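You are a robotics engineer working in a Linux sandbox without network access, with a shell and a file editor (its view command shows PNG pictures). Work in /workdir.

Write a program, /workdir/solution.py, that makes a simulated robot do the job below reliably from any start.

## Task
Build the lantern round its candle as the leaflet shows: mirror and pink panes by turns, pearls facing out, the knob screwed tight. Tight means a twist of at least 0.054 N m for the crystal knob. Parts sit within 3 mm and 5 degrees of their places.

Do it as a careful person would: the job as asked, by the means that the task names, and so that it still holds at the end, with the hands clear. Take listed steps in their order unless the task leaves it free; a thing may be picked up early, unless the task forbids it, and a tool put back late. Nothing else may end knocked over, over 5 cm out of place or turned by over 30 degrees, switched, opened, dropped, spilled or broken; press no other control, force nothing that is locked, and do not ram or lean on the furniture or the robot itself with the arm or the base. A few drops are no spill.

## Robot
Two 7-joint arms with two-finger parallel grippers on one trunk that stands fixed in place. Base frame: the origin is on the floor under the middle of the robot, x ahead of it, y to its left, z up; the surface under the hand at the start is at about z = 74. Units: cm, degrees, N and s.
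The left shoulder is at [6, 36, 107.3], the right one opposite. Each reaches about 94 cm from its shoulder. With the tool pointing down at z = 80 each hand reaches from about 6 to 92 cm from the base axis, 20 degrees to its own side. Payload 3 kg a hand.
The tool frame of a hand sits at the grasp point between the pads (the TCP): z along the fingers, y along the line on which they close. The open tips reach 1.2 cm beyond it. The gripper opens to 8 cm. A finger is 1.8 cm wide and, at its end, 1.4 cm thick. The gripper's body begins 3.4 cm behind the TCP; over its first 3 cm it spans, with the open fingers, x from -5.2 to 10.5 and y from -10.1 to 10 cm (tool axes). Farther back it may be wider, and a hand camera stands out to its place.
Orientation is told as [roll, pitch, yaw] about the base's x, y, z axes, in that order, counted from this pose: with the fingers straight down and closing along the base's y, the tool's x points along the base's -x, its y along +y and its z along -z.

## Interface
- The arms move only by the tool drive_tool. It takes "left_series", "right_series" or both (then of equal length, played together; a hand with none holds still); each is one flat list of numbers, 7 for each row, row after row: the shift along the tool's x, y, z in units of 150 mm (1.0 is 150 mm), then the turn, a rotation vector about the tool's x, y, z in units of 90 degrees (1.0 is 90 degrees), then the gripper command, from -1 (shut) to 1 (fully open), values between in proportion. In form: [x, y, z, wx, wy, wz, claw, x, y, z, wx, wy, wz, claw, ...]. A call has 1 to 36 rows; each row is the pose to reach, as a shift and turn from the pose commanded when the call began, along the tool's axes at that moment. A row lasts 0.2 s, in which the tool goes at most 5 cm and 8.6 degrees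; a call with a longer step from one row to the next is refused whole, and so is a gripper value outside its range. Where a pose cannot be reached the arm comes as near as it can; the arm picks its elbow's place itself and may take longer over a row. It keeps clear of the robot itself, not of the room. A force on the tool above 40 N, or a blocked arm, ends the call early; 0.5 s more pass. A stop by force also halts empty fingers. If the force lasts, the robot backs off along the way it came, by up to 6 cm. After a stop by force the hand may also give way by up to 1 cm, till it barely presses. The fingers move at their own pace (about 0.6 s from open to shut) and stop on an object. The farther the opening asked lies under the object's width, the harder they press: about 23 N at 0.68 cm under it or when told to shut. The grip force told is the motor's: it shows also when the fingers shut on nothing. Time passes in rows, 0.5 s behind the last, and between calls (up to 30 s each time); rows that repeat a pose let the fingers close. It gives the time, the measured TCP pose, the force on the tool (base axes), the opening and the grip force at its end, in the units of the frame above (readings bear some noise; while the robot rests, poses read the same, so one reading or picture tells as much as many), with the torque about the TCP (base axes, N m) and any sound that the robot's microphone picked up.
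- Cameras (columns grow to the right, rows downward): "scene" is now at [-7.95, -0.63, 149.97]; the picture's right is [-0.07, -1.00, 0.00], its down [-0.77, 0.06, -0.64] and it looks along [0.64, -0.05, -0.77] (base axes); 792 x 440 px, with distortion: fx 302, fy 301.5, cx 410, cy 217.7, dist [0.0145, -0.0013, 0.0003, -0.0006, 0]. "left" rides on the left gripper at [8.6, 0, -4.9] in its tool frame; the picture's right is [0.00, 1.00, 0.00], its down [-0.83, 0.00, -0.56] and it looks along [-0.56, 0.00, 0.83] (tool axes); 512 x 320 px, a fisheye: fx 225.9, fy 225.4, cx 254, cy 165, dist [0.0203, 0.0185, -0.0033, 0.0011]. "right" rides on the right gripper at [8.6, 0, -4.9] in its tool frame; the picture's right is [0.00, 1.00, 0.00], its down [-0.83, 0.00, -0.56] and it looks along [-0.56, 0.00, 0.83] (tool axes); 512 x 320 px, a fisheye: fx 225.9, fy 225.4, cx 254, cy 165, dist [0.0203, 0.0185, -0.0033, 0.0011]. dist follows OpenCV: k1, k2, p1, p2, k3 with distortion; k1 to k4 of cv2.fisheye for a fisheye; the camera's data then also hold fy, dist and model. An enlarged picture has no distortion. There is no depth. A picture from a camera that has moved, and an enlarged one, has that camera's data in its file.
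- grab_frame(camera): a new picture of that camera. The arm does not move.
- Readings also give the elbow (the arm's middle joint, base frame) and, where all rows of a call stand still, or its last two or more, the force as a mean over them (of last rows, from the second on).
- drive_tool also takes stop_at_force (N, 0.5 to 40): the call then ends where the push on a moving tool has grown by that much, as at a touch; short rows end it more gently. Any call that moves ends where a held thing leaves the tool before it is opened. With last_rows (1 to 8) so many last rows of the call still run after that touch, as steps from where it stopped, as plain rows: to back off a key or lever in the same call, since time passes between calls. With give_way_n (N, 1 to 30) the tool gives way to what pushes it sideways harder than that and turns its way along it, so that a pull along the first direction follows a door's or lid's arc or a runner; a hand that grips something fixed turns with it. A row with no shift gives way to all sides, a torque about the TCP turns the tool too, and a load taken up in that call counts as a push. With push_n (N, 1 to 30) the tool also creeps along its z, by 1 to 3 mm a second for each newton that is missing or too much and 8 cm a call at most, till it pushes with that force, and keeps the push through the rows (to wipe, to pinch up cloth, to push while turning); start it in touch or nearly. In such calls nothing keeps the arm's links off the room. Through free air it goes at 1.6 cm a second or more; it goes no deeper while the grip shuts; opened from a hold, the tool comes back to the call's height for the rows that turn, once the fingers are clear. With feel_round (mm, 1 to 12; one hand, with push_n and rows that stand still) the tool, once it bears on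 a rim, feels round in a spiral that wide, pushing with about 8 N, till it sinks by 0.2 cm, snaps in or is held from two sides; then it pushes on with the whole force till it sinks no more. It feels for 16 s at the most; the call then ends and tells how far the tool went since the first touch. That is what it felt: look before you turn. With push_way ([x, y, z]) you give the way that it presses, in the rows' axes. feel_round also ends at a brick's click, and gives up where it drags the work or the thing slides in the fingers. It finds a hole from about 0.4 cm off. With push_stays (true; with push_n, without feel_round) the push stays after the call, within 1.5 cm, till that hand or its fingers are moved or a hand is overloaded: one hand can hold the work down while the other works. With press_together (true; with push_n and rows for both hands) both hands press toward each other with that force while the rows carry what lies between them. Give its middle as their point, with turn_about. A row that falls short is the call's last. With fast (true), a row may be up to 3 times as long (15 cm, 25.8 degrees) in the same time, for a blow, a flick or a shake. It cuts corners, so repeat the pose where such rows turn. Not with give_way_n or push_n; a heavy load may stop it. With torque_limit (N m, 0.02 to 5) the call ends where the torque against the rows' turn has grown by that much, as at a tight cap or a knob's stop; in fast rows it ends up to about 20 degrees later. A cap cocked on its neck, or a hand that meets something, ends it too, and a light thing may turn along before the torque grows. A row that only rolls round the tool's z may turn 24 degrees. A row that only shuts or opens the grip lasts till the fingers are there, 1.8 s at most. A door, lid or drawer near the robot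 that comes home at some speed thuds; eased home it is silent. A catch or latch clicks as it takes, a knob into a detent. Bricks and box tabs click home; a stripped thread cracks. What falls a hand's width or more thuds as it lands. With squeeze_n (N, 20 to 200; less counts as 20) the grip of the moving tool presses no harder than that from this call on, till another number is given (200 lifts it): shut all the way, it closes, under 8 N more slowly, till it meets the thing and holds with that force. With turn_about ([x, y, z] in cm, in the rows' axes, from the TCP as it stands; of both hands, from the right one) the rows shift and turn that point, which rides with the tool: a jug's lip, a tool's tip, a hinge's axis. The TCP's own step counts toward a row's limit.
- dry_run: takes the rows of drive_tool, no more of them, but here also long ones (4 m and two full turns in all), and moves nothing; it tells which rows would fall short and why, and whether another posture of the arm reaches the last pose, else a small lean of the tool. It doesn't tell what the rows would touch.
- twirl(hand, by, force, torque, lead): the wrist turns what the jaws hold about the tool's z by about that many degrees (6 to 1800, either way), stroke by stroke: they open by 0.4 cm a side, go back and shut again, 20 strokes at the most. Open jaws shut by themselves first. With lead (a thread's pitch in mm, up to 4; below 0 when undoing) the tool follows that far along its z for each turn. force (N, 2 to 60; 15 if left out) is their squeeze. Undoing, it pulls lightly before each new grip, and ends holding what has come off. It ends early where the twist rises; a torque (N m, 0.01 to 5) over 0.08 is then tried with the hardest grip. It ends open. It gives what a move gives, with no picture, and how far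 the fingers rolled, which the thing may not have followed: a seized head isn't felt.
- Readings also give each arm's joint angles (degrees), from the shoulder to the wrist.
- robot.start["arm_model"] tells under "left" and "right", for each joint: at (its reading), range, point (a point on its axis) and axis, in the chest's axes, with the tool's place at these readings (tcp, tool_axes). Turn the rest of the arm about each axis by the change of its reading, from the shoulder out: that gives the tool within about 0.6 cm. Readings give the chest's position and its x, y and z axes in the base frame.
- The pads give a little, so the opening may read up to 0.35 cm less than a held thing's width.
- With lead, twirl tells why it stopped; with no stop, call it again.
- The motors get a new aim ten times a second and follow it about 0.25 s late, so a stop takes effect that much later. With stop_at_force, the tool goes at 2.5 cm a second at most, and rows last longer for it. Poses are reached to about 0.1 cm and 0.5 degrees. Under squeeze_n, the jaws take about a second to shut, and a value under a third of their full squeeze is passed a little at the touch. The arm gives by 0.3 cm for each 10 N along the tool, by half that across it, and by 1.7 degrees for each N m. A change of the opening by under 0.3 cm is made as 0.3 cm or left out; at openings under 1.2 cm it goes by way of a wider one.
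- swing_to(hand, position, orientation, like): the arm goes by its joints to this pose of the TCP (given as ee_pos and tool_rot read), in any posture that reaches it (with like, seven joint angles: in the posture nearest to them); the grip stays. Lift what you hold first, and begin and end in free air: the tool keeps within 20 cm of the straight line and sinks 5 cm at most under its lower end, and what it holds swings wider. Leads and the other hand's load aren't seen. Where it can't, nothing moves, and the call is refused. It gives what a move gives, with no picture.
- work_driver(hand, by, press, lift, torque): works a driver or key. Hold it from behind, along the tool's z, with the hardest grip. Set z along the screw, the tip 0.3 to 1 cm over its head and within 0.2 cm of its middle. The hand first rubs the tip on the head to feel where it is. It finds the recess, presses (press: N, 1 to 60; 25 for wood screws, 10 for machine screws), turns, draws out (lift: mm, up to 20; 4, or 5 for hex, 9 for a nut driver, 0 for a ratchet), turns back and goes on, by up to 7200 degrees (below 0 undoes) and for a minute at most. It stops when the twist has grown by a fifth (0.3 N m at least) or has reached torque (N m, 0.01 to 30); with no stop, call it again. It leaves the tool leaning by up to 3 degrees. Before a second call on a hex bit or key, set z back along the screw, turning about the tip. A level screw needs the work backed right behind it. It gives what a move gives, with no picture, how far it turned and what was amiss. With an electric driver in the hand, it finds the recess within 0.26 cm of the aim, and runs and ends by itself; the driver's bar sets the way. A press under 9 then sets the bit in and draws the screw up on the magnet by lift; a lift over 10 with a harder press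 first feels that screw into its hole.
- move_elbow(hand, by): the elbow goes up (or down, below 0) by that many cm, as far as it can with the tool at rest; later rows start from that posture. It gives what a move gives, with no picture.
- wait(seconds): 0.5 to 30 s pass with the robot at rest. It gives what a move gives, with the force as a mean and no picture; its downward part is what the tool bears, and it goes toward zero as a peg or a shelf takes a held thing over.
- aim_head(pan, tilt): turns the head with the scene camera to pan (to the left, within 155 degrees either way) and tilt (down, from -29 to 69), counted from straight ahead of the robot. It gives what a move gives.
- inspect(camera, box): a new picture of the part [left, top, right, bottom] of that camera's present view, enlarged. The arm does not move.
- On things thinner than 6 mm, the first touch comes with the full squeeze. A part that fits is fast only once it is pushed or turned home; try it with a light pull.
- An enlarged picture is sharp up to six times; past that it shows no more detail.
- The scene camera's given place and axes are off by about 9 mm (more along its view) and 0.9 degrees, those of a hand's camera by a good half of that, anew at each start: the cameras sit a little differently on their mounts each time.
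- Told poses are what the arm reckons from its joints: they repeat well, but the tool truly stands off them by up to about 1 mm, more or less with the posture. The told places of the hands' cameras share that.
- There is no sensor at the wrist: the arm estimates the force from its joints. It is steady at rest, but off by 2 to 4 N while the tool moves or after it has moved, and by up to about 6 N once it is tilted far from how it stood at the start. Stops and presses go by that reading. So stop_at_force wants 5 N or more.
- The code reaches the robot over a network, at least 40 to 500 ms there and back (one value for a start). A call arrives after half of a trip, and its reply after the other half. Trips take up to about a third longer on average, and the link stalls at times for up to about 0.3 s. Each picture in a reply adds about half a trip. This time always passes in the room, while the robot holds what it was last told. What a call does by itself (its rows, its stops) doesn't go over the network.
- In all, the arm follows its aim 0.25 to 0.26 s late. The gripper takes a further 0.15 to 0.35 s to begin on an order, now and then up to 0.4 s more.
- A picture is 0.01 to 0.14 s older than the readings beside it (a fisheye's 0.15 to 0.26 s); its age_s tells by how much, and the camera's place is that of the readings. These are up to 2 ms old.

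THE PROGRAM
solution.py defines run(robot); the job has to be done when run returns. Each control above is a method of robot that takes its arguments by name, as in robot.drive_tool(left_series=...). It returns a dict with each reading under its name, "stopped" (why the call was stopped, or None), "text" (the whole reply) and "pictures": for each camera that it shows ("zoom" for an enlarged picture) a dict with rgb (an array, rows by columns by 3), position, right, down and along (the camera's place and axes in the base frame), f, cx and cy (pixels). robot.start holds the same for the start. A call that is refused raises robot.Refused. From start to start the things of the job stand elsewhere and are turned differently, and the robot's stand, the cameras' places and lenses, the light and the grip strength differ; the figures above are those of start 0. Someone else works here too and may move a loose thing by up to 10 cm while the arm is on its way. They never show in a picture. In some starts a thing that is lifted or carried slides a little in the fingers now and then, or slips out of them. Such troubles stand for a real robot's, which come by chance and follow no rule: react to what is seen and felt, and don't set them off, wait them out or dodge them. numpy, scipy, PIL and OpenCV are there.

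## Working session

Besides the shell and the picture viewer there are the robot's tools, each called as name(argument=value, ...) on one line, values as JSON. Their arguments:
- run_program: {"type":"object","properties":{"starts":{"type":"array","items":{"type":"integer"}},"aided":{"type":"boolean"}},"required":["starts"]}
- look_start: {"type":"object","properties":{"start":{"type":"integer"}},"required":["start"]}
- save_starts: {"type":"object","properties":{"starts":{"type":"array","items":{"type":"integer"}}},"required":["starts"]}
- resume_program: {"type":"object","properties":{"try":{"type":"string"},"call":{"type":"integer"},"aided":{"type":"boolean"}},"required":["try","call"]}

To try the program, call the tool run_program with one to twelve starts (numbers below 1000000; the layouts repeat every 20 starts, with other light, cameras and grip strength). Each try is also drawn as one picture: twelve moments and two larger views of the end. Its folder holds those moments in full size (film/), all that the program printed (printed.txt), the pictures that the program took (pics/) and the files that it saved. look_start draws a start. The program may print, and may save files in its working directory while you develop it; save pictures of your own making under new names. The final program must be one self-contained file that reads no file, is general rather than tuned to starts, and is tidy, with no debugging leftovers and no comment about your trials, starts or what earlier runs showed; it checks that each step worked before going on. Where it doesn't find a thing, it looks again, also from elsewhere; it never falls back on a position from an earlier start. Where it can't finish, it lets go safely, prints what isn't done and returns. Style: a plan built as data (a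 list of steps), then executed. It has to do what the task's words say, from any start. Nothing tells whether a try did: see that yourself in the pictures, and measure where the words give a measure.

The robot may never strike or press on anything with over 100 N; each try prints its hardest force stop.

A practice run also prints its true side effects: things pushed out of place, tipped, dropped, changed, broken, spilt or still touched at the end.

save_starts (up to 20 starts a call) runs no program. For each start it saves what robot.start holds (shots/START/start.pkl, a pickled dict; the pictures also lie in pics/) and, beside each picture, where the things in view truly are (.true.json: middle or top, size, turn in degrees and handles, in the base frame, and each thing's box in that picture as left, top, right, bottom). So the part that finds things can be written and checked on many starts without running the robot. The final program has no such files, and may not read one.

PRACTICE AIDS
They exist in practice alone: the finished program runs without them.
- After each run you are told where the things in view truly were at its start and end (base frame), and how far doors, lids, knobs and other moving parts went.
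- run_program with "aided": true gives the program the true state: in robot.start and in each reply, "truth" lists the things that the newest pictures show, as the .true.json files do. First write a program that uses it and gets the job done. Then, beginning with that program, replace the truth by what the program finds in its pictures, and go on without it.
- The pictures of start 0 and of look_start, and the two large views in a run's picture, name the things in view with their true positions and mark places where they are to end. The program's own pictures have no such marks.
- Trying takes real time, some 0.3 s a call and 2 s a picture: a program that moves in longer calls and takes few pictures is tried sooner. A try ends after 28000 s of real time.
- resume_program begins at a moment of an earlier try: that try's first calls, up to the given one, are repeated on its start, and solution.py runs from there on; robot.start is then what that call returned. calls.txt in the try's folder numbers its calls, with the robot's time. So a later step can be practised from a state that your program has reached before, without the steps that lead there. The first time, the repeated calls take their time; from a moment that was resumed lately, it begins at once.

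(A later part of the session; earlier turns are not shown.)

View /workdir/m_scene.png

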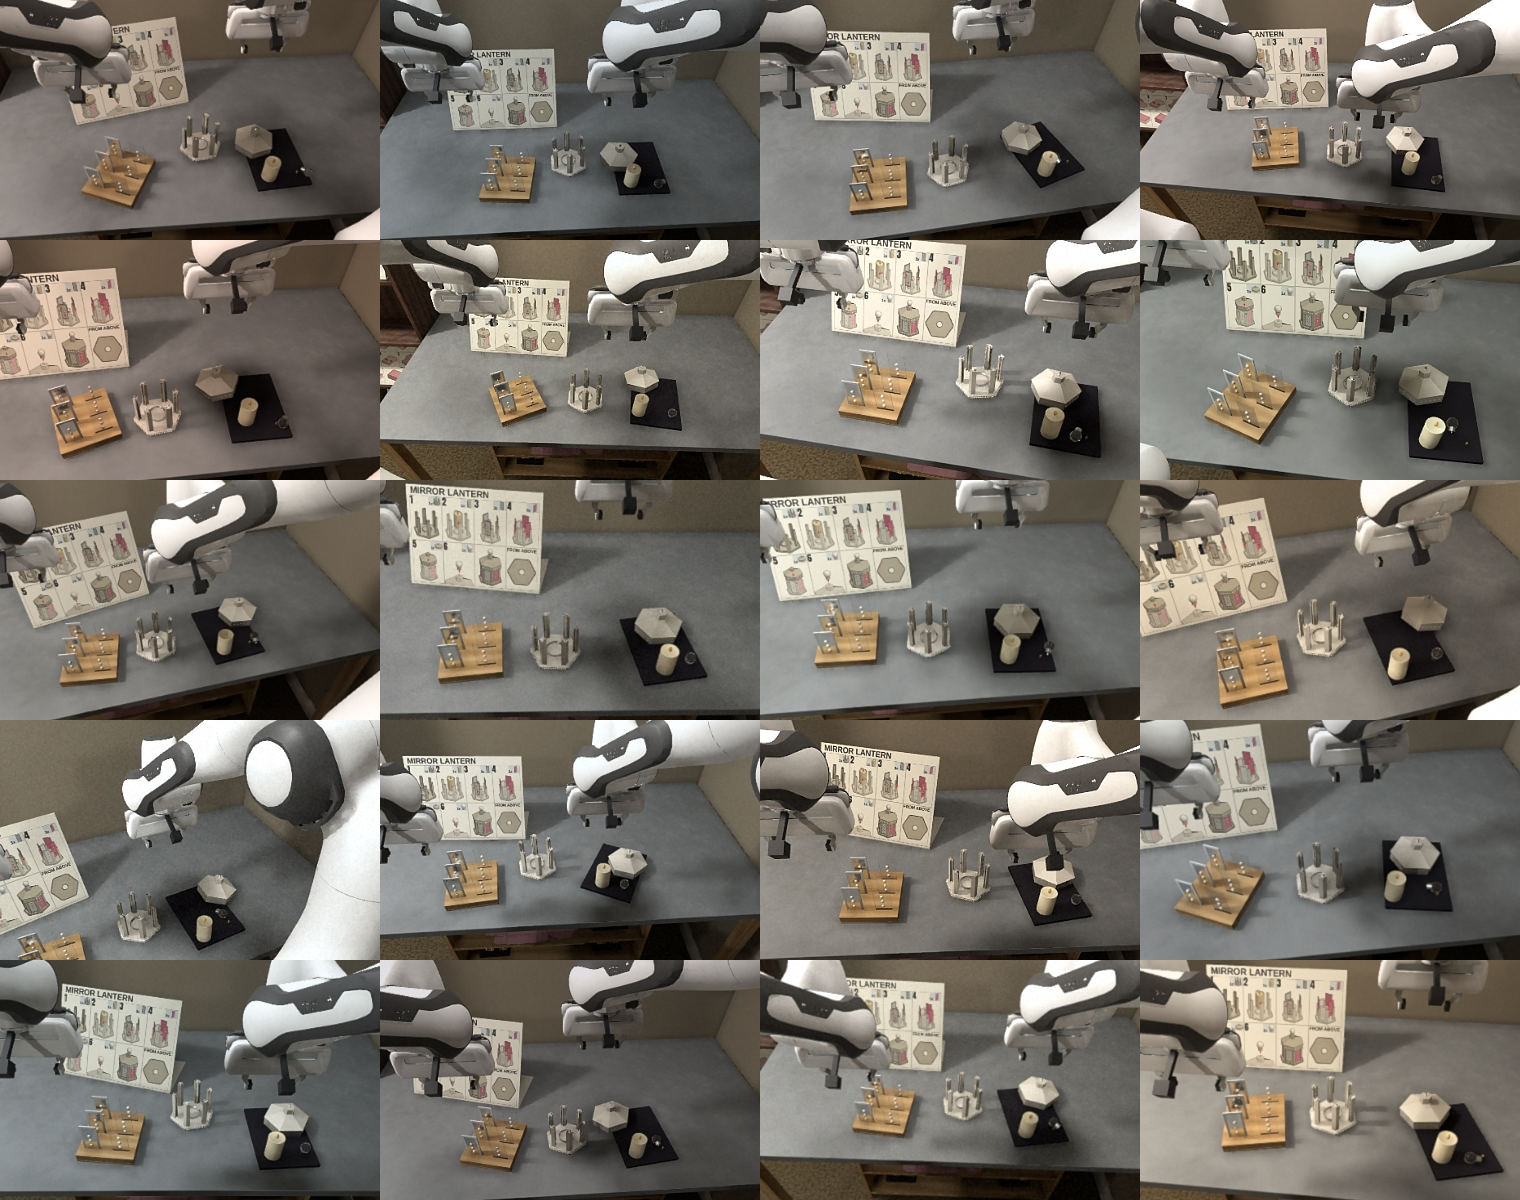

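```bash
mkdir -p /workdir/dev && cd /workdir && cat > dev/base.py <<'EOF'
import numpy as np, cv2, time
from scipy.spatial.transform import Rotation as Rot, Slerp
R0 = np.diag([-1.0, 1.0, -1.0])
def rpy(r, p, y):
    return Rot.from_euler('xyz', [r, p, y], degrees=True).as_matrix() @ R0
def to_rpy(R):
    return Rot.from_matrix(R @ R0).as_euler('xyz', degrees=True)
class Rig:
    def __init__(s, robot):
        s.robot = robot; s.last = robot.start; s.grip = {'left': 1.0, 'right': 1.0}
    def pose(s, h):
        return np.array(s.last[h + '_ee_pos'], float), rpy(*s.last[h + '_tool_rot'])
    def call(s, name, **kw):
        r = getattr(s.robot, name)(**kw)
        if 'left_ee_pos' in r: s.last = r
        return r
    def move(s, h, p=None, R=None, grip=None, step=4.0, turn=8.0, hold=0, **kw):
        p0, Ra = s.pose(h)
        p = p0 if p is None else np.array(p, float)
        R = Ra if R is None else R
        if grip is not None: s.grip[h] = grip
        d = Ra.T @ (p - p0); w = Rot.from_matrix(Ra.T @ R).as_rotvec(degrees=True)
        n = int(max(1, np.ceil(np.linalg.norm(d) / step), np.ceil(np.linalg.norm(w) / turn)))
        rows = [[*(d * k / n / 15), *(w * k / n / 90), s.grip[h]] for k in range(1, n + 1)]
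        rows += [rows[-1]] * hold
        return s.call('drive_tool', **{h + '_series': [float(x) for r in rows for x in r]}, **kw)
def truth(r, name):
    t = r['truth']
    return [o for o in t if o['name'] == name]
EOF
cat > dev/e1.py <<'EOF'
def run(robot):
    g = Rig(robot)
    print(robot.start['truth'])
    T = {o['name']: o for o in robot.start['truth']}
    r = g.move('left', [45, 50, 108])
    print(r['text']); print(r.keys()); print(r['pictures'].keys())
    r = g.move('right', [50, -50, 108])
    r = robot.inspect(camera='scene', box=[280, 70, 420, 190]); print(r['text']); print({k:(v if k!='rgb' else v.shape) for k,v in r['pictures']['zoom'].items()})
    robot.inspect(camera='scene', box=[285, 95, 350, 150])
    robot.inspect(camera='scene', box=[345, 85, 410, 140])
    robot.inspect(camera='scene', box=[285, 135, 350, 190])
    robot.inspect(camera='scene', box=[345, 125, 410, 180])
    robot.inspect(camera='scene', box=[295, 190, 385, 275])
    robot.inspect(camera='scene', box=[390, 165, 450, 225])
    robot.inspect(camera='scene', box=[450, 175, 540, 255])
    r = g.move('left', [62, 12, 100], rpy(0, -35, 13))
    r = robot.grab_frame(camera='left'); print(r['text'])
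    r = robot.inspect(camera='left', box=[100, 20, 410, 260]); print({k:(v if k!='rgb' else v.shape) for k,v in r['pictures']['zoom'].items()})
EOF
cat dev/base.py dev/e1.py > solution.py
```

```text
(no output)
```

run_program(starts=[0], aided=true)

```text
start 0: the program ran to its end; ended at 10 s after 13 calls; force stops 0; side effects: none; picture: runs/003_start0/film.png
truly, at the start (base frame, cm): lantern frame middle [57.9, -9.0, 79.0], turned -22.0 degrees; pillar candle middle [43.4, -28.9, 79.3], turned -86.0 degrees; mirror pane middle [53.5, 18.3, 79.9], turned -112.0 degrees; pink pane middle [50.5, 10.9, 79.9], turned -112.0 degrees; mirror pane middle [48.0, 20.6, 79.9], turned -112.0 degrees; pink pane middle [44.9, 13.2, 79.9], turned -112.0 degrees; mirror pane middle [42.4, 22.9, 79.9], turned -112.0 degrees; pink pane middle [39.4, 15.5, 79.9], turned -112.0 degrees; lantern roof middle [57.1, -26.7, 78.8], turned -14.0 degrees; crystal knob middle [43.5, -40.8, 76.2], turned 44.0 degrees; pane stand middle [46.6, 16.8, 75.3], turned -112.0 degrees; roof stand middle [51.2, -32.3, 74.9], turned -86.0 degrees; lantern leaflet middle [85.4, 15.9, 87.3], turned -77.0 degrees
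truly, at the end (base frame, cm): lantern frame middle [57.9, -9.0, 79.0], turned -22.0 degrees; pillar candle middle [43.4, -28.9, 79.3], turned -86.0 degrees; mirror pane middle [53.5, 18.3, 79.9], turned -112.0 degrees; pink pane middle [50.5, 10.9, 79.9], turned -112.0 degrees; mirror pane middle [48.0, 20.6, 79.9], turned -112.0 degrees; pink pane middle [44.9, 13.2, 79.9], turned -112.0 degrees; mirror pane middle [42.4, 22.9, 79.9], turned -112.0 degrees; pink pane middle [39.4, 15.5, 79.9], turned -112.0 degrees; lantern roof middle [57.1, -26.7, 78.8], turned -14.0 degrees; crystal knob middle [43.5, -40.8, 76.2], turned 44.0 degrees; lantern leaflet middle [85.4, 15.9, 87.3], turned -77.0 degrees; pane stand middle [46.6, 16.8, 75.3], turned -112.0 degrees; roof stand middle [51.2, -32.3, 74.9], turned -86.0 degrees
: 'lantern roof', 'centre': [57.1, -26.7, 78.8], 'size': [13.6, 11.8, 7.7], 'yaw': -14.0, 'tilt': 0, 'foot_top_z': [75.0, 82.7]}, {'name': 'crystal knob', 'centre': [43.5, -40.8, 76.2], 'size': [2.7, 2.8, 3.7], 'yaw': 44.0, 'tilt': 80, 'foot_top_z': [74.6, 77.9]}, {'name': 'pane stand', 'centre': [46.6, 16.8, 75.3], 'size': [16.0, 18.0, 2.6], 'yaw': -112.0, 'tilt': 0, 'foot_top_z': [74.0, 76.6]}, {'name': 'roof stand', 'centre': [51.2, -32.3, 74.9], 'size': [17.0, 24.0, 1.8], 'yaw': -86.0, 'tilt': 0, 'foot_top_z': [74.0, 75.8]}, {'name': 'lantern leaflet', 'centre': [85.4, 15.9, 87.3], 'size': [42.0, 19.3, 26.5], 'yaw': -77.0, 'tilt': 0, 'foot_top_z': [74.0, 100.5]}]
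time_s: 2.2
left_ee_pos: [45.0, 50.0, 108.04]
left_tool_rot: [-0.2, 0.0, -0.1]
left_contact_force: [0.1, -1.1, -0.2]
left_moment: [0.51, -0.04, 0.01]
left_opening: 8.0
left_finger_force: 0.0
left_joint angles: [-1.7, -24.7, -16.8, 141.6, -7.6, 62.4, -13.6]
left_elbow: [-0.09, 38.19, 139.3]
right_ee_pos: [63.66, -25.52, 106.79]
right_tool_rot: [0.0, 0.0, -0.1]
right_contact_force: [0.3, -0.1, -0.2]
right_moment: [0.07, 0.1, -0.03]
right_opening: 8.0
right_finger_force: 0.2
right_joint angles: [5.9, 6.7, 4.6, 110.5, -0.6, 62.8, 10.9]
right_elbow: [17.68, -34.11, 137.7]
left joints allow a turn about the tool's z of: [240.0, -140.0]
chest position: [0.01, -0.02, 107.29]
chest axes: [[1.0, 0.0001, -0.0001], [-0.0001, 1.0, 0.0002], [0.0001, -0.0002, 1.0]]
head pan, tilt: [-4.3, 50.4]
dict_keys(['stopped', 'text', 'time_s', 'left_ee_pos', 'left_tool_rot', 'left_contact_force', 'left_moment', 'left_opening', 'left_finger_force', 'left_joint angles', 'left_elbow', 'right_ee_pos', 'right_tool_rot', 'right_contact_force', 'right_moment', 'right_opening', 'right_finger_force', 'right_joint angles', 'right_elbow', "left joints allow a turn about the tool's z of", 'chest position', 'chest axes', 'head pan, tilt', 'truth', 'pictures'])
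dict_keys([])
3.68 times; it has an f, cx and cy of its own
{'position': array([ -7.96,  -0.66, 149.97]), 'right': array([-7.420e-02, -9.972e-01, -2.000e-04]), 'down': array([-0.7685,  0.0573, -0.6373]), 'along': array([ 0.6355, -0.0472, -0.7706]), 'f': 1111.1, 'cx': 615.8, 'cy': 542.6, 'age_s': 0.042, 'rgb': (441, 792, 3)}
taken
{'position': array([52.42,  9.76, 99.05]), 'right': array([-0.224 ,  0.9746,  0.002 ]), 'down': array([0.3486, 0.0782, 0.934 ]), 'along': array([ 0.9102,  0.2098, -0.3572]), 'f': 270.3, 'cx': 253.5, 'cy': 304.6, 'age_s': 0.168, 'rgb': (512, 512, 3)}
```

```bash
cd /workdir && ls -R runs/003_start0; cat runs/003_start0/calls.txt
```

```text
runs/003_start0:
calls.txt
film
film.png
pics
printed.txt
solution.py

runs/003_start0/film:
00_0s.png
01_0s.png
02_0s.png
03_5s.png
04_5s.png
05_5s.png
06_5s.png
07_5s.png
08_5s.png
09_10s.png
10_10s.png
11_10s.png

runs/003_start0/pics:
000_left.json
000_left.png
000_right.json
000_right.png
000_scene.json
000_scene.png
003_zoom.json
003_zoom.png
004_zoom.json
004_zoom.png
005_zoom.json
005_zoom.png
006_zoom.json
006_zoom.png
008_zoom.json
008_zoom.png
009_zoom.json
009_zoom.png
010_zoom.json
010_zoom.png
011_zoom.json
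011_zoom.png
013_left.json
013_left.png
014_zoom.json
014_zoom.png
1 2.2 s drive_tool
2 4.4 s drive_tool
3 4.5 s inspect
4 4.7 s inspect
5 4.8 s inspect
6 5.1 s inspect
7 5.2 s inspect
8 5.4 s inspect
9 5.6 s inspect
10 5.8 s inspect
11 9.4 s drive_tool
12 9.5 s grab_frame
13 9.7 s inspect
```

View /workdir/runs/003_start0/film.png

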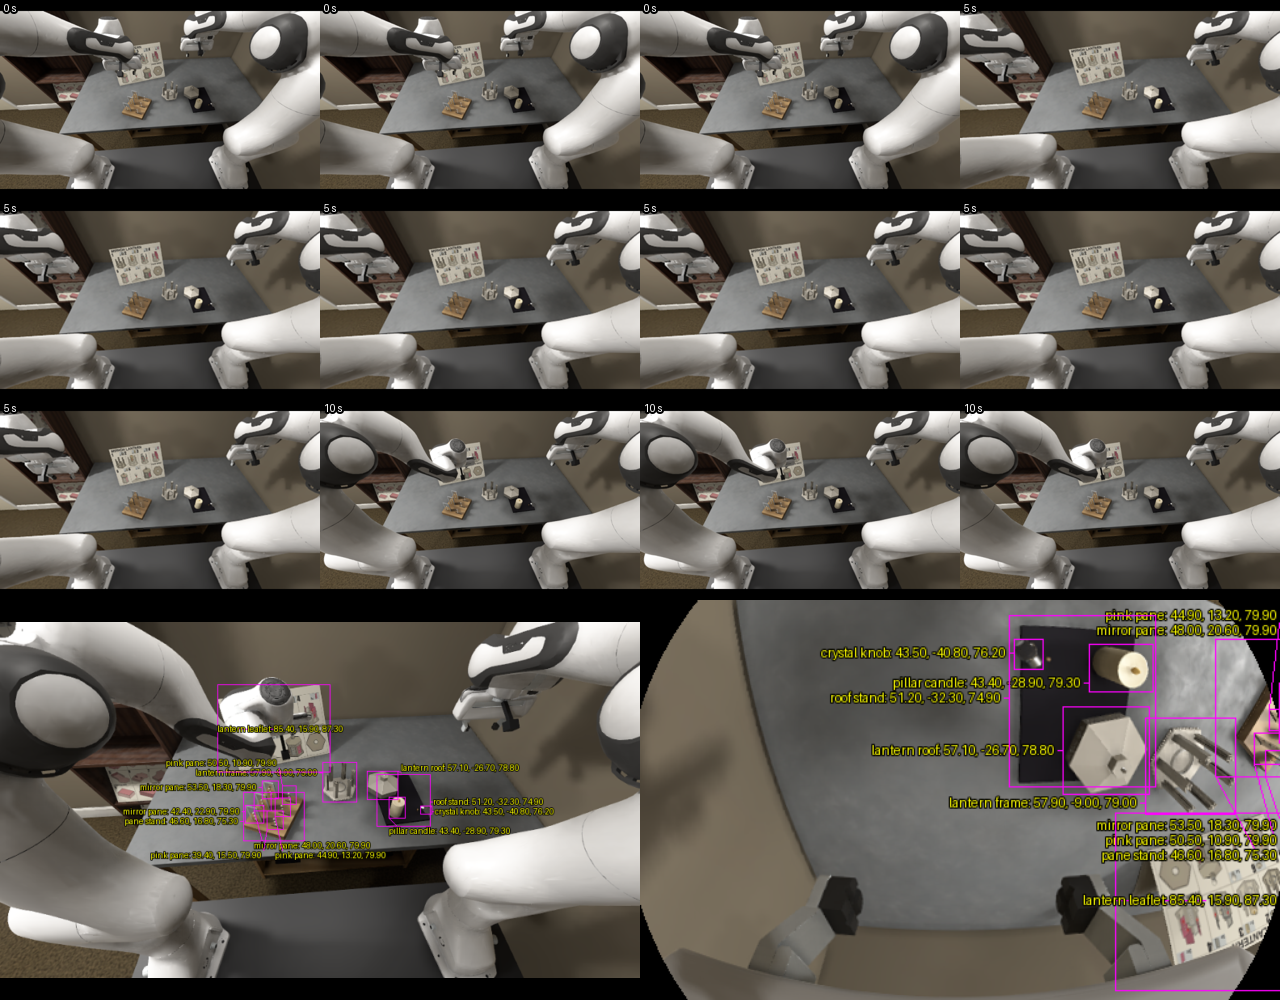

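View /workdir/runs/003_start0/pics/003_zoom.png

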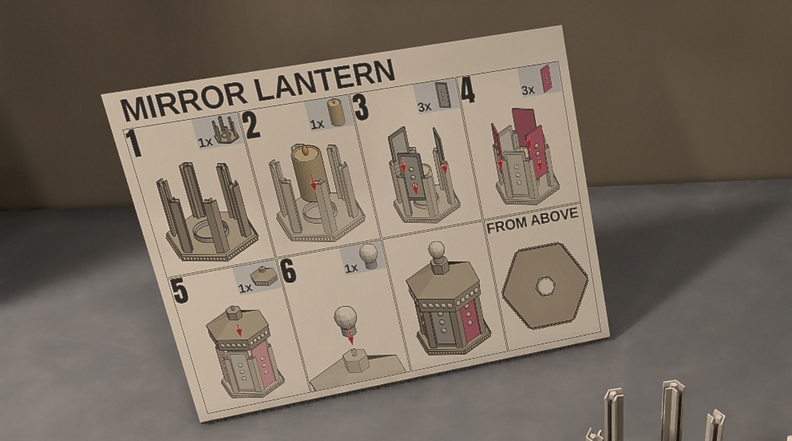

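```bash
cd /workdir && cat > dev/mont.py <<'EOF'
import sys, cv2, numpy as np
def mont(files, out, cols=2, scale=1.0, label=True):
    ims=[cv2.imread(f) if isinstance(f,str) else f for f in files]
    ims=[cv2.resize(i,None,fx=scale,fy=scale,interpolation=cv2.INTER_AREA if scale<1 else cv2.INTER_CUBIC) for i in ims]
    H=max(i.shape[0] for i in ims); W=max(i.shape[1] for i in ims)
    rows=(len(ims)+cols-1)//cols
    M=np.zeros((rows*H,cols*W,3),np.uint8)
    for k,i in enumerate(ims):
        r,c=divmod(k,cols); M[r*H:r*H+i.shape[0],c*W:c*W+i.shape[1]]=i
        if label and isinstance(files[k],str): cv2.putText(M,'/'.join(files[k].split('/')[-3::2])[-28:],(c*W+3,r*H+12),0,0.4,(0,255,255),1)
    cv2.imwrite(out,M)
if __name__=='__main__':
    mont(sys.argv[4:],sys.argv[1],int(sys.argv[2]),float(sys.argv[3]))
EOF
P=runs/003_start0/pics; python3 dev/mont.py m.png 2 1 $P/004_zoom.png $P/005_zoom.png $P/006_zoom.png $P/008_zoom.png; python3 dev/mont.py m2.png 2 1 $P/009_zoom.png $P/010_zoom.png $P/011_zoom.png $P/014_zoom.png
```

```text
(no output)
```

View /workdir/m.png

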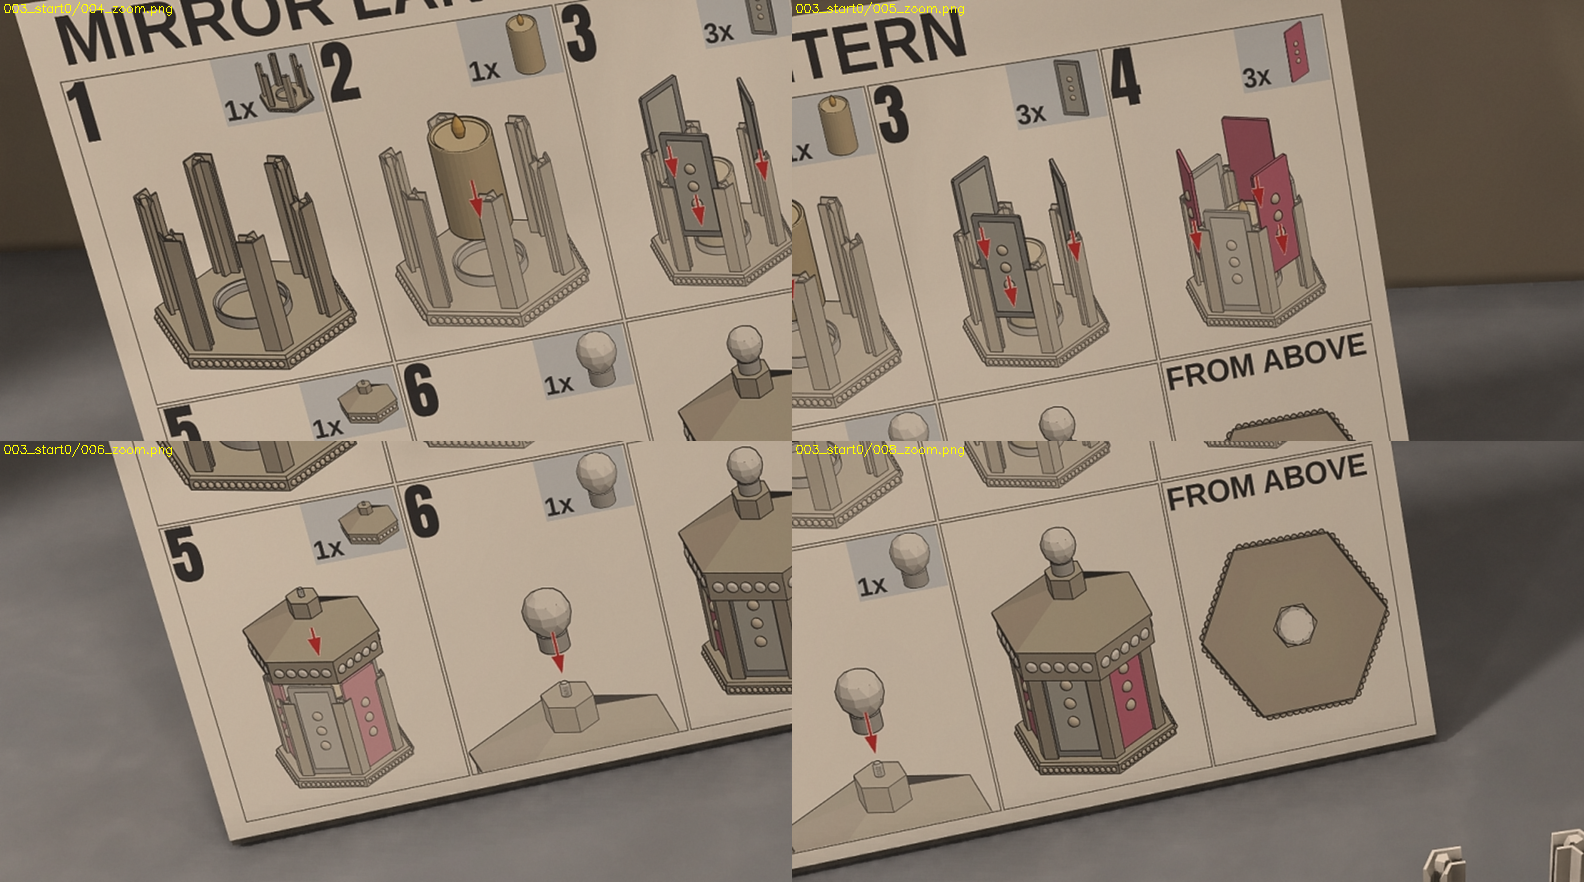

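View /workdir/m2.png

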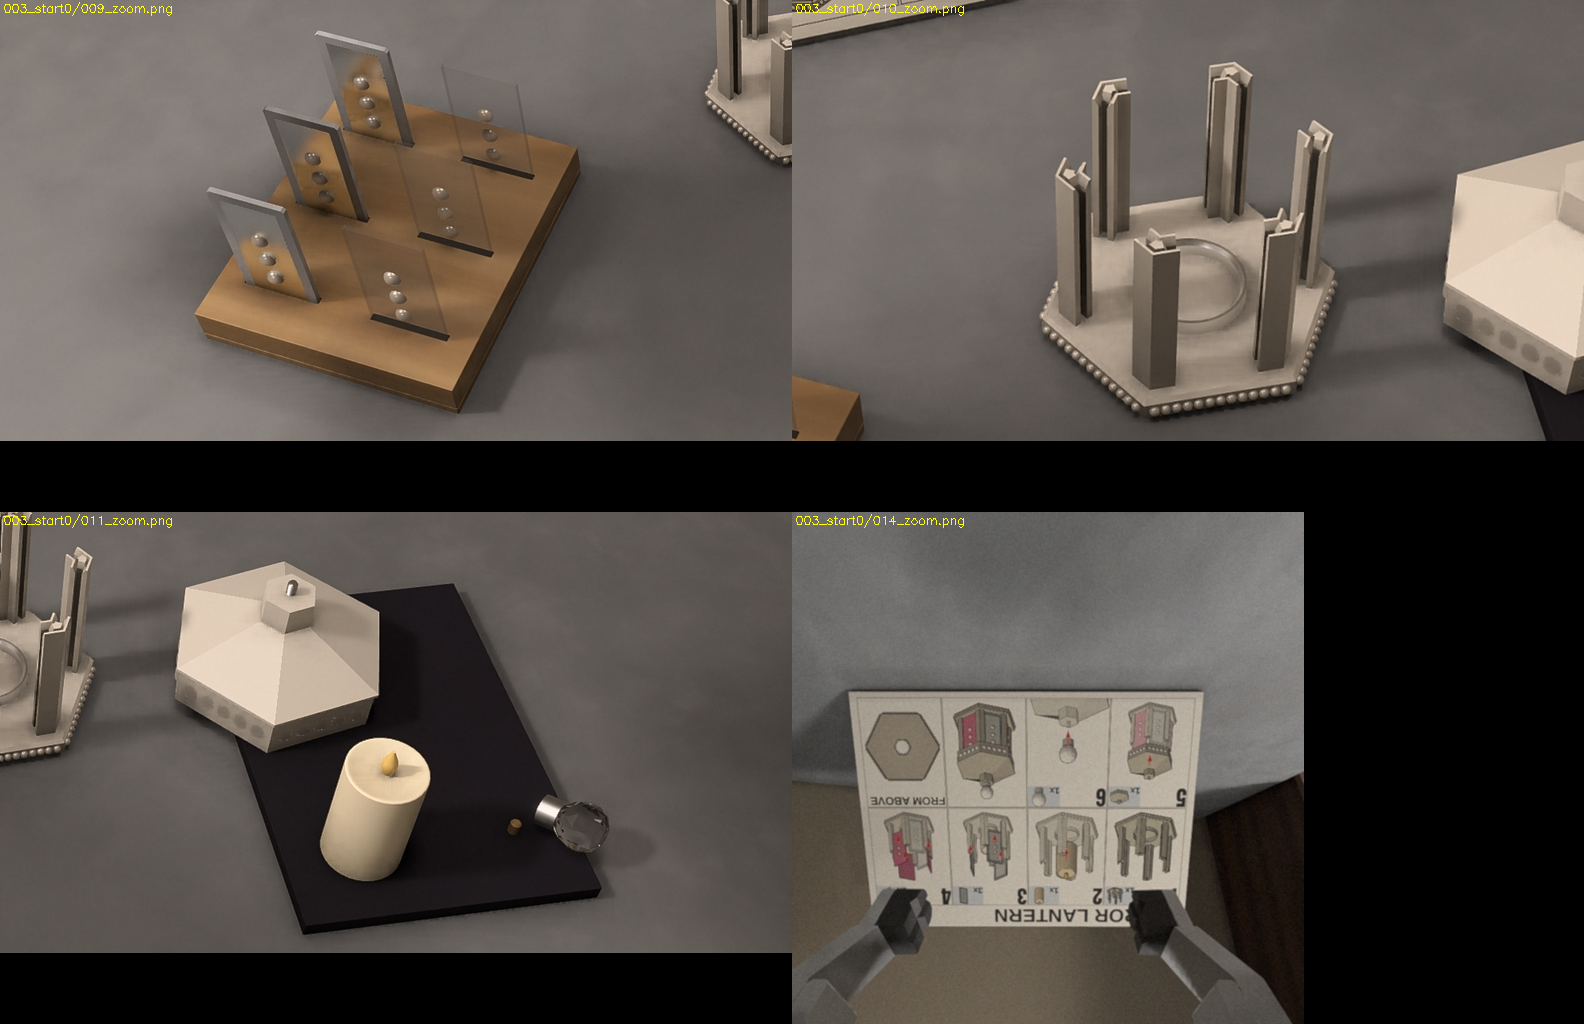

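```bash
cd /workdir && cat >> dev/base.py <<'EOF'
CAM_P = np.array([8.6, 0, -4.9])
def proj_raw(pic, P):
    d = np.atleast_2d(P) - pic['position']
    x, y, z = d @ pic['right'], d @ pic['down'], d @ pic['along']
    k = pic['dist']
    if pic['model'] == 'fisheye':
        r = np.hypot(x, y) + 1e-9; t = np.arctan2(r, z)
        s = t * (1 + k[0]*t**2 + k[1]*t**4 + k[2]*t**6 + k[3]*t**8) / r
        return np.c_[pic['cx'] + pic['f']*x*s, pic['cy'] + pic['fy']*y*s]
    x, y = x/z, y/z; r2 = x*x + y*y; s = 1 + k[0]*r2 + k[1]*r2*r2
    return np.c_[pic['cx'] + pic['f']*x*s, pic['cy'] + pic['fy']*y*s]
def hand_pic(g, h):
    p0 = g.robot.start['pictures'][h]
    p, R = g.pose(h)
    A = R @ np.array([[0, 1, 0], [-0.827, 0, -0.562], [-0.562, 0, 0.827]]).T
    return dict(p0, position=p + R @ CAM_P, right=A[:, 0], down=A[:, 1], along=A[:, 2])
def zoom(g, h, P, half):
    pic = hand_pic(g, h)
    u = proj_raw(pic, P)[0]
    w = max(half * pic['f'] / np.linalg.norm(np.array(P) - pic['position']), 20)
    box = [int(max(0, u[0]-w)), int(max(0, u[1]-w)), int(min(512, u[0]+w)), int(min(320, u[1]+w))]
    return g.robot.inspect(camera=h, box=box)['pictures']['zoom']
def view_pose(P, dist, yaw, pitch=0, off=0):
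    """tool pose whose camera sees P at dist, off degrees above the picture's middle"""
    R = rpy(0, pitch, yaw)
    a = np.radians(34.2 - off)
    d = np.array([-np.sin(a), 0, np.cos(a)])
    return np.array(P) - R @ (CAM_P + dist * d), R
EOF
cat > dev/e2.py <<'EOF'
import pickle
def run(robot):
    g = Rig(robot)
    T = {o['name']: o for o in robot.start['truth']}
    out = []
    def shot(h, P, half, tag):
        z = zoom(g, h, P, half); out.append(dict(z, tag=tag, hand=h, tool=g.pose(h)))
    g.move('left', [45, 45, 108])
    F = np.array(T['lantern frame']['centre']); fy = T['lantern frame']['yaw']
    for yaw, pitch in [(0, 0), (60, 0), (90, 0), (-30, 0), (-22, 25), (68, -30)]:
        p, R = view_pose(F + [0, 0, 3], 20, yaw, pitch, 10)
        print(p)
        g.move('right', p + [0, 0, 6], R); r = g.move('right', p, R); print(r['right_ee_pos'], r['right_tool_rot'], r['right_joint angles'])
        shot('right', F, 10, 'frame')
        for k in range(6):
            a = np.radians(fy + 60 * k)
            if k in (0, 2, 3): shot('right', F + [5.2*np.cos(a), 5.2*np.sin(a), 4.7], 2.5, 'post')
        g.move('right', p + [0, 0, 6], R)
    for name, dz, half, dist in [('lantern roof', 0, 9, 22), ('crystal knob', 0, 3, 22), ('pillar candle', 0, 6, 22)]:
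        C = np.array(T[name]['centre'])
        for yaw, pitch in [(0, 10), (70, 0), (-70, 0), (0, -35)]:
            p, R = view_pose(C, dist, yaw, pitch, 10)
            p[2] = max(p[2], 90)
            g.move('right', p + [0, 0, 6], R); r = g.move('right', p, R)
            shot('right', C, half, name)
            g.move('right', p + [0, 0, 6], R)
    g.move('right', [45, -45, 108], rpy(0, 0, 0))
    S = np.array(T['pane stand']['centre']) + [0, 0, 5]
    for yaw, pitch in [(-22, 0), (-22, -25), (68, 0), (-112, 0), (-67, 0)]:
        p, R = view_pose(S, 26, yaw, pitch, 10)
        g.move('left', p + [0, 0, 6], R); r = g.move('left', p, R); print(r['left_ee_pos'], r['left_tool_rot'], r['left_joint angles'])
        shot('left', S, 13, 'stand')
        shot('left', [42.4, 22.9, 80], 6, 'mirror')
        shot('left', [39.4, 15.5, 80], 6, 'pink')
    pickle.dump(out, open('e2.pkl', 'wb'))
EOF
cat dev/base.py dev/e2.py > solution.py
```

```text
(no output)
```

run_program(starts=[0], aided=true)

```text
start 0: the program ran to its end; ended at 115 s after 117 calls; force stops 0; side effects: none; picture: runs/004_start0/film.png
truly, at the start (base frame, cm): lantern frame middle [57.9, -9.0, 79.0], turned -22.0 degrees; pillar candle middle [43.4, -28.9, 79.3], turned -86.0 degrees; mirror pane middle [53.5, 18.3, 79.9], turned -112.0 degrees; pink pane middle [50.5, 10.9, 79.9], turned -112.0 degrees; mirror pane middle [48.0, 20.6, 79.9], turned -112.0 degrees; pink pane middle [44.9, 13.2, 79.9], turned -112.0 degrees; mirror pane middle [42.4, 22.9, 79.9], turned -112.0 degrees; pink pane middle [39.4, 15.5, 79.9], turned -112.0 degrees; lantern roof middle [57.1, -26.7, 78.8], turned -14.0 degrees; crystal knob middle [43.5, -40.8, 76.2], turned 44.0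 degrees; pane stand middle [46.6, 16.8, 75.3], turned -112.0 degrees; roof stand middle [51.2, -32.3, 74.9], turned -86.0 degrees; lantern leaflet middle [85.4, 15.9, 87.3], turned -77.0 degrees
truly, at the end (base frame, cm): lantern frame middle [57.9, -9.0, 79.0], turned -22.0 degrees; pillar candle middle [43.4, -28.9, 79.3], turned -86.0 degrees; mirror pane middle [53.5, 18.3, 79.9], turned -112.0 degrees; pink pane middle [50.5, 10.9, 79.9], turned -112.0 degrees; mirror pane middle [48.0, 20.6, 79.9], turned -112.0 degrees; pink pane middle [44.9, 13.2, 79.9], turned -112.0 degrees; mirror pane middle [42.4, 22.9, 79.9], turned -112.0 degrees; pink pane middle [39.4, 15.5, 79.9], turned -112.0 degrees; lantern roof middle [57.1, -26.7, 78.8], turned -14.0 degrees; crystal knob middle [43.5, -40.8, 76.2], turned 44.0 degrees; pane stand middle [46.6, 16.8, 75.3], turned -112.0 degrees; roof stand middle [51.2, -32.3, 74.9], turned -86.0 degrees; lantern leaflet middle [85.4, 15.9, 87.3], turned -77.0 degrees
[58.30153932 -9.         95.34240232]
[58.34, -9.0, 95.37] [0.0, 0.0, -0.1] [16.3, 15.2, 11.5, 117.2, -4.1, 48.0, 30.1]
[58.10076966 -8.65225675 95.34240232]
[58.08, -8.66, 95.38] [0.2, -0.2, 59.9] [12.1, 15.4, 16.1, 117.4, -5.4, 47.9, -28.6]
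[57.9        -8.59846068 95.34240232]
[57.89, -8.64, 95.35] [0.1, 0.1, 89.9] [10.1, 15.4, 18.4, 117.5, -6.6, 48.2, -57.6]
[58.24774325 -9.20076966 95.34240232]
[58.25, -9.16, 95.38] [0.3, 0.2, -29.8] [18.1, 14.7, 9.4, 117.8, -2.7, 47.5, 58.8]
[ 63.46557045 -11.24863642  93.92262527]
[63.5, -11.19, 93.97] [-0.1, 24.9, -22.3] [10.5, 33.0, 10.0, 90.1, 11.2, 76.5, 37.6]
[ 55.53119097 -14.86300808  93.75562902]
[55.49, -14.79, 93.74] [0.0, -29.8, 68.1] [3.1, 5.9, 19.3, 138.0, 53.4, 24.0, -93.3]
[44.7, 17.44, 99.15] [-0.3, -0.1, -22.2] [18.5, -14.1, 7.1, 146.9, 2.7, 47.0, 1.3]
[37.45, 20.56, 96.63] [0.0, -24.9, -21.7] [-0.8, -38.8, 43.9, 173.6, 58.3, 20.7, -32.8]
[45.81, 14.89, 99.11] [0.2, 0.1, 67.6] [-49.9, -39.5, 74.5, 139.9, 44.3, 61.5, 62.7]
[47.27, 18.65, 99.12] [-0.2, 0.0, -111.6] [-18.6, -14.0, 41.3, 143.2, 12.3, 48.4, -98.1]
[45.75, 18.69, 99.21] [-0.1, 0.0, -67.2] [-25.9, -19.9, 49.4, 145.4, 20.0, 49.7, -58.8]
```

```bash
cd /workdir; ls runs runs/*/ | tail -20
```

```text
runs/002_start1/:
pics

runs/003_start0/:
calls.txt
film
film.png
pics
printed.txt
solution.py

runs/004_start0/:
calls.txt
e2.pkl
film
film.png
pics
printed.txt
solution.py
```

```bash
cd /workdir && python3 -c "
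import pickle,sys;sys.path.insert(0,'dev')
from mont import mont
o=pickle.load(open('runs/004_start0/e2.pkl','rb'))
print([(i,z['tag'],round(z['f'])) for i,z in enumerate(o)])
mont([z['rgb'][...,::-1].copy() for z in o[0:12]],'m.png',4,0.8)
mont([z['rgb'][...,::-1].copy() for z in o[24:36]],'m2.png',4,0.8)
mont([z['rgb'][...,::-1].copy() for z in o[36:48]],'m3.png',4,0.8)
"
```

```text
[(0, 'frame', 464), (1, 'post', 1910), (2, 'post', 1703), (3, 'post', 1430), (4, 'frame', 466), (5, 'post', 1799), (6, 'post', 1910), (7, 'post', 1703), (8, 'frame', 468), (9, 'post', 1648), (10, 'post', 1910), (11, 'post', 1910), (12, 'frame', 468), (13, 'post', 1910), (14, 'post', 1562), (15, 'post', 1416), (16, 'frame', 486), (17, 'post', 1883), (18, 'post', 1642), (19, 'post', 1575), (20, 'frame', 429), (21, 'post', 1834), (22, 'post', 1910), (23, 'post', 1816), (24, 'lantern roof', 528), (25, 'lantern roof', 528), (26, 'lantern roof', 529), (27, 'lantern roof', 526), (28, 'crystal knob', 1795), (29, 'crystal knob', 1785), (30, 'crystal knob', 1816), (31, 'crystal knob', 1910), (32, 'pillar candle', 858), (33, 'pillar candle', 860), (34, 'pillar candle', 860), (35, 'pillar candle', 916), (36, 'stand', 399), (37, 'mirror', 796), (38, 'pink', 804), (39, 'stand', 402), (40, 'mirror', 747), (41, 'pink', 746), (42, 'stand', 399), (43, 'mirror', 1137), (44, 'pink', 882), (45, 'stand', 395), (46, 'mirror', 871), (47, 'pink', 1132), (48, 'stand', 400), (49, 'mirror', 788), (50, 'pink', 968)]
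```

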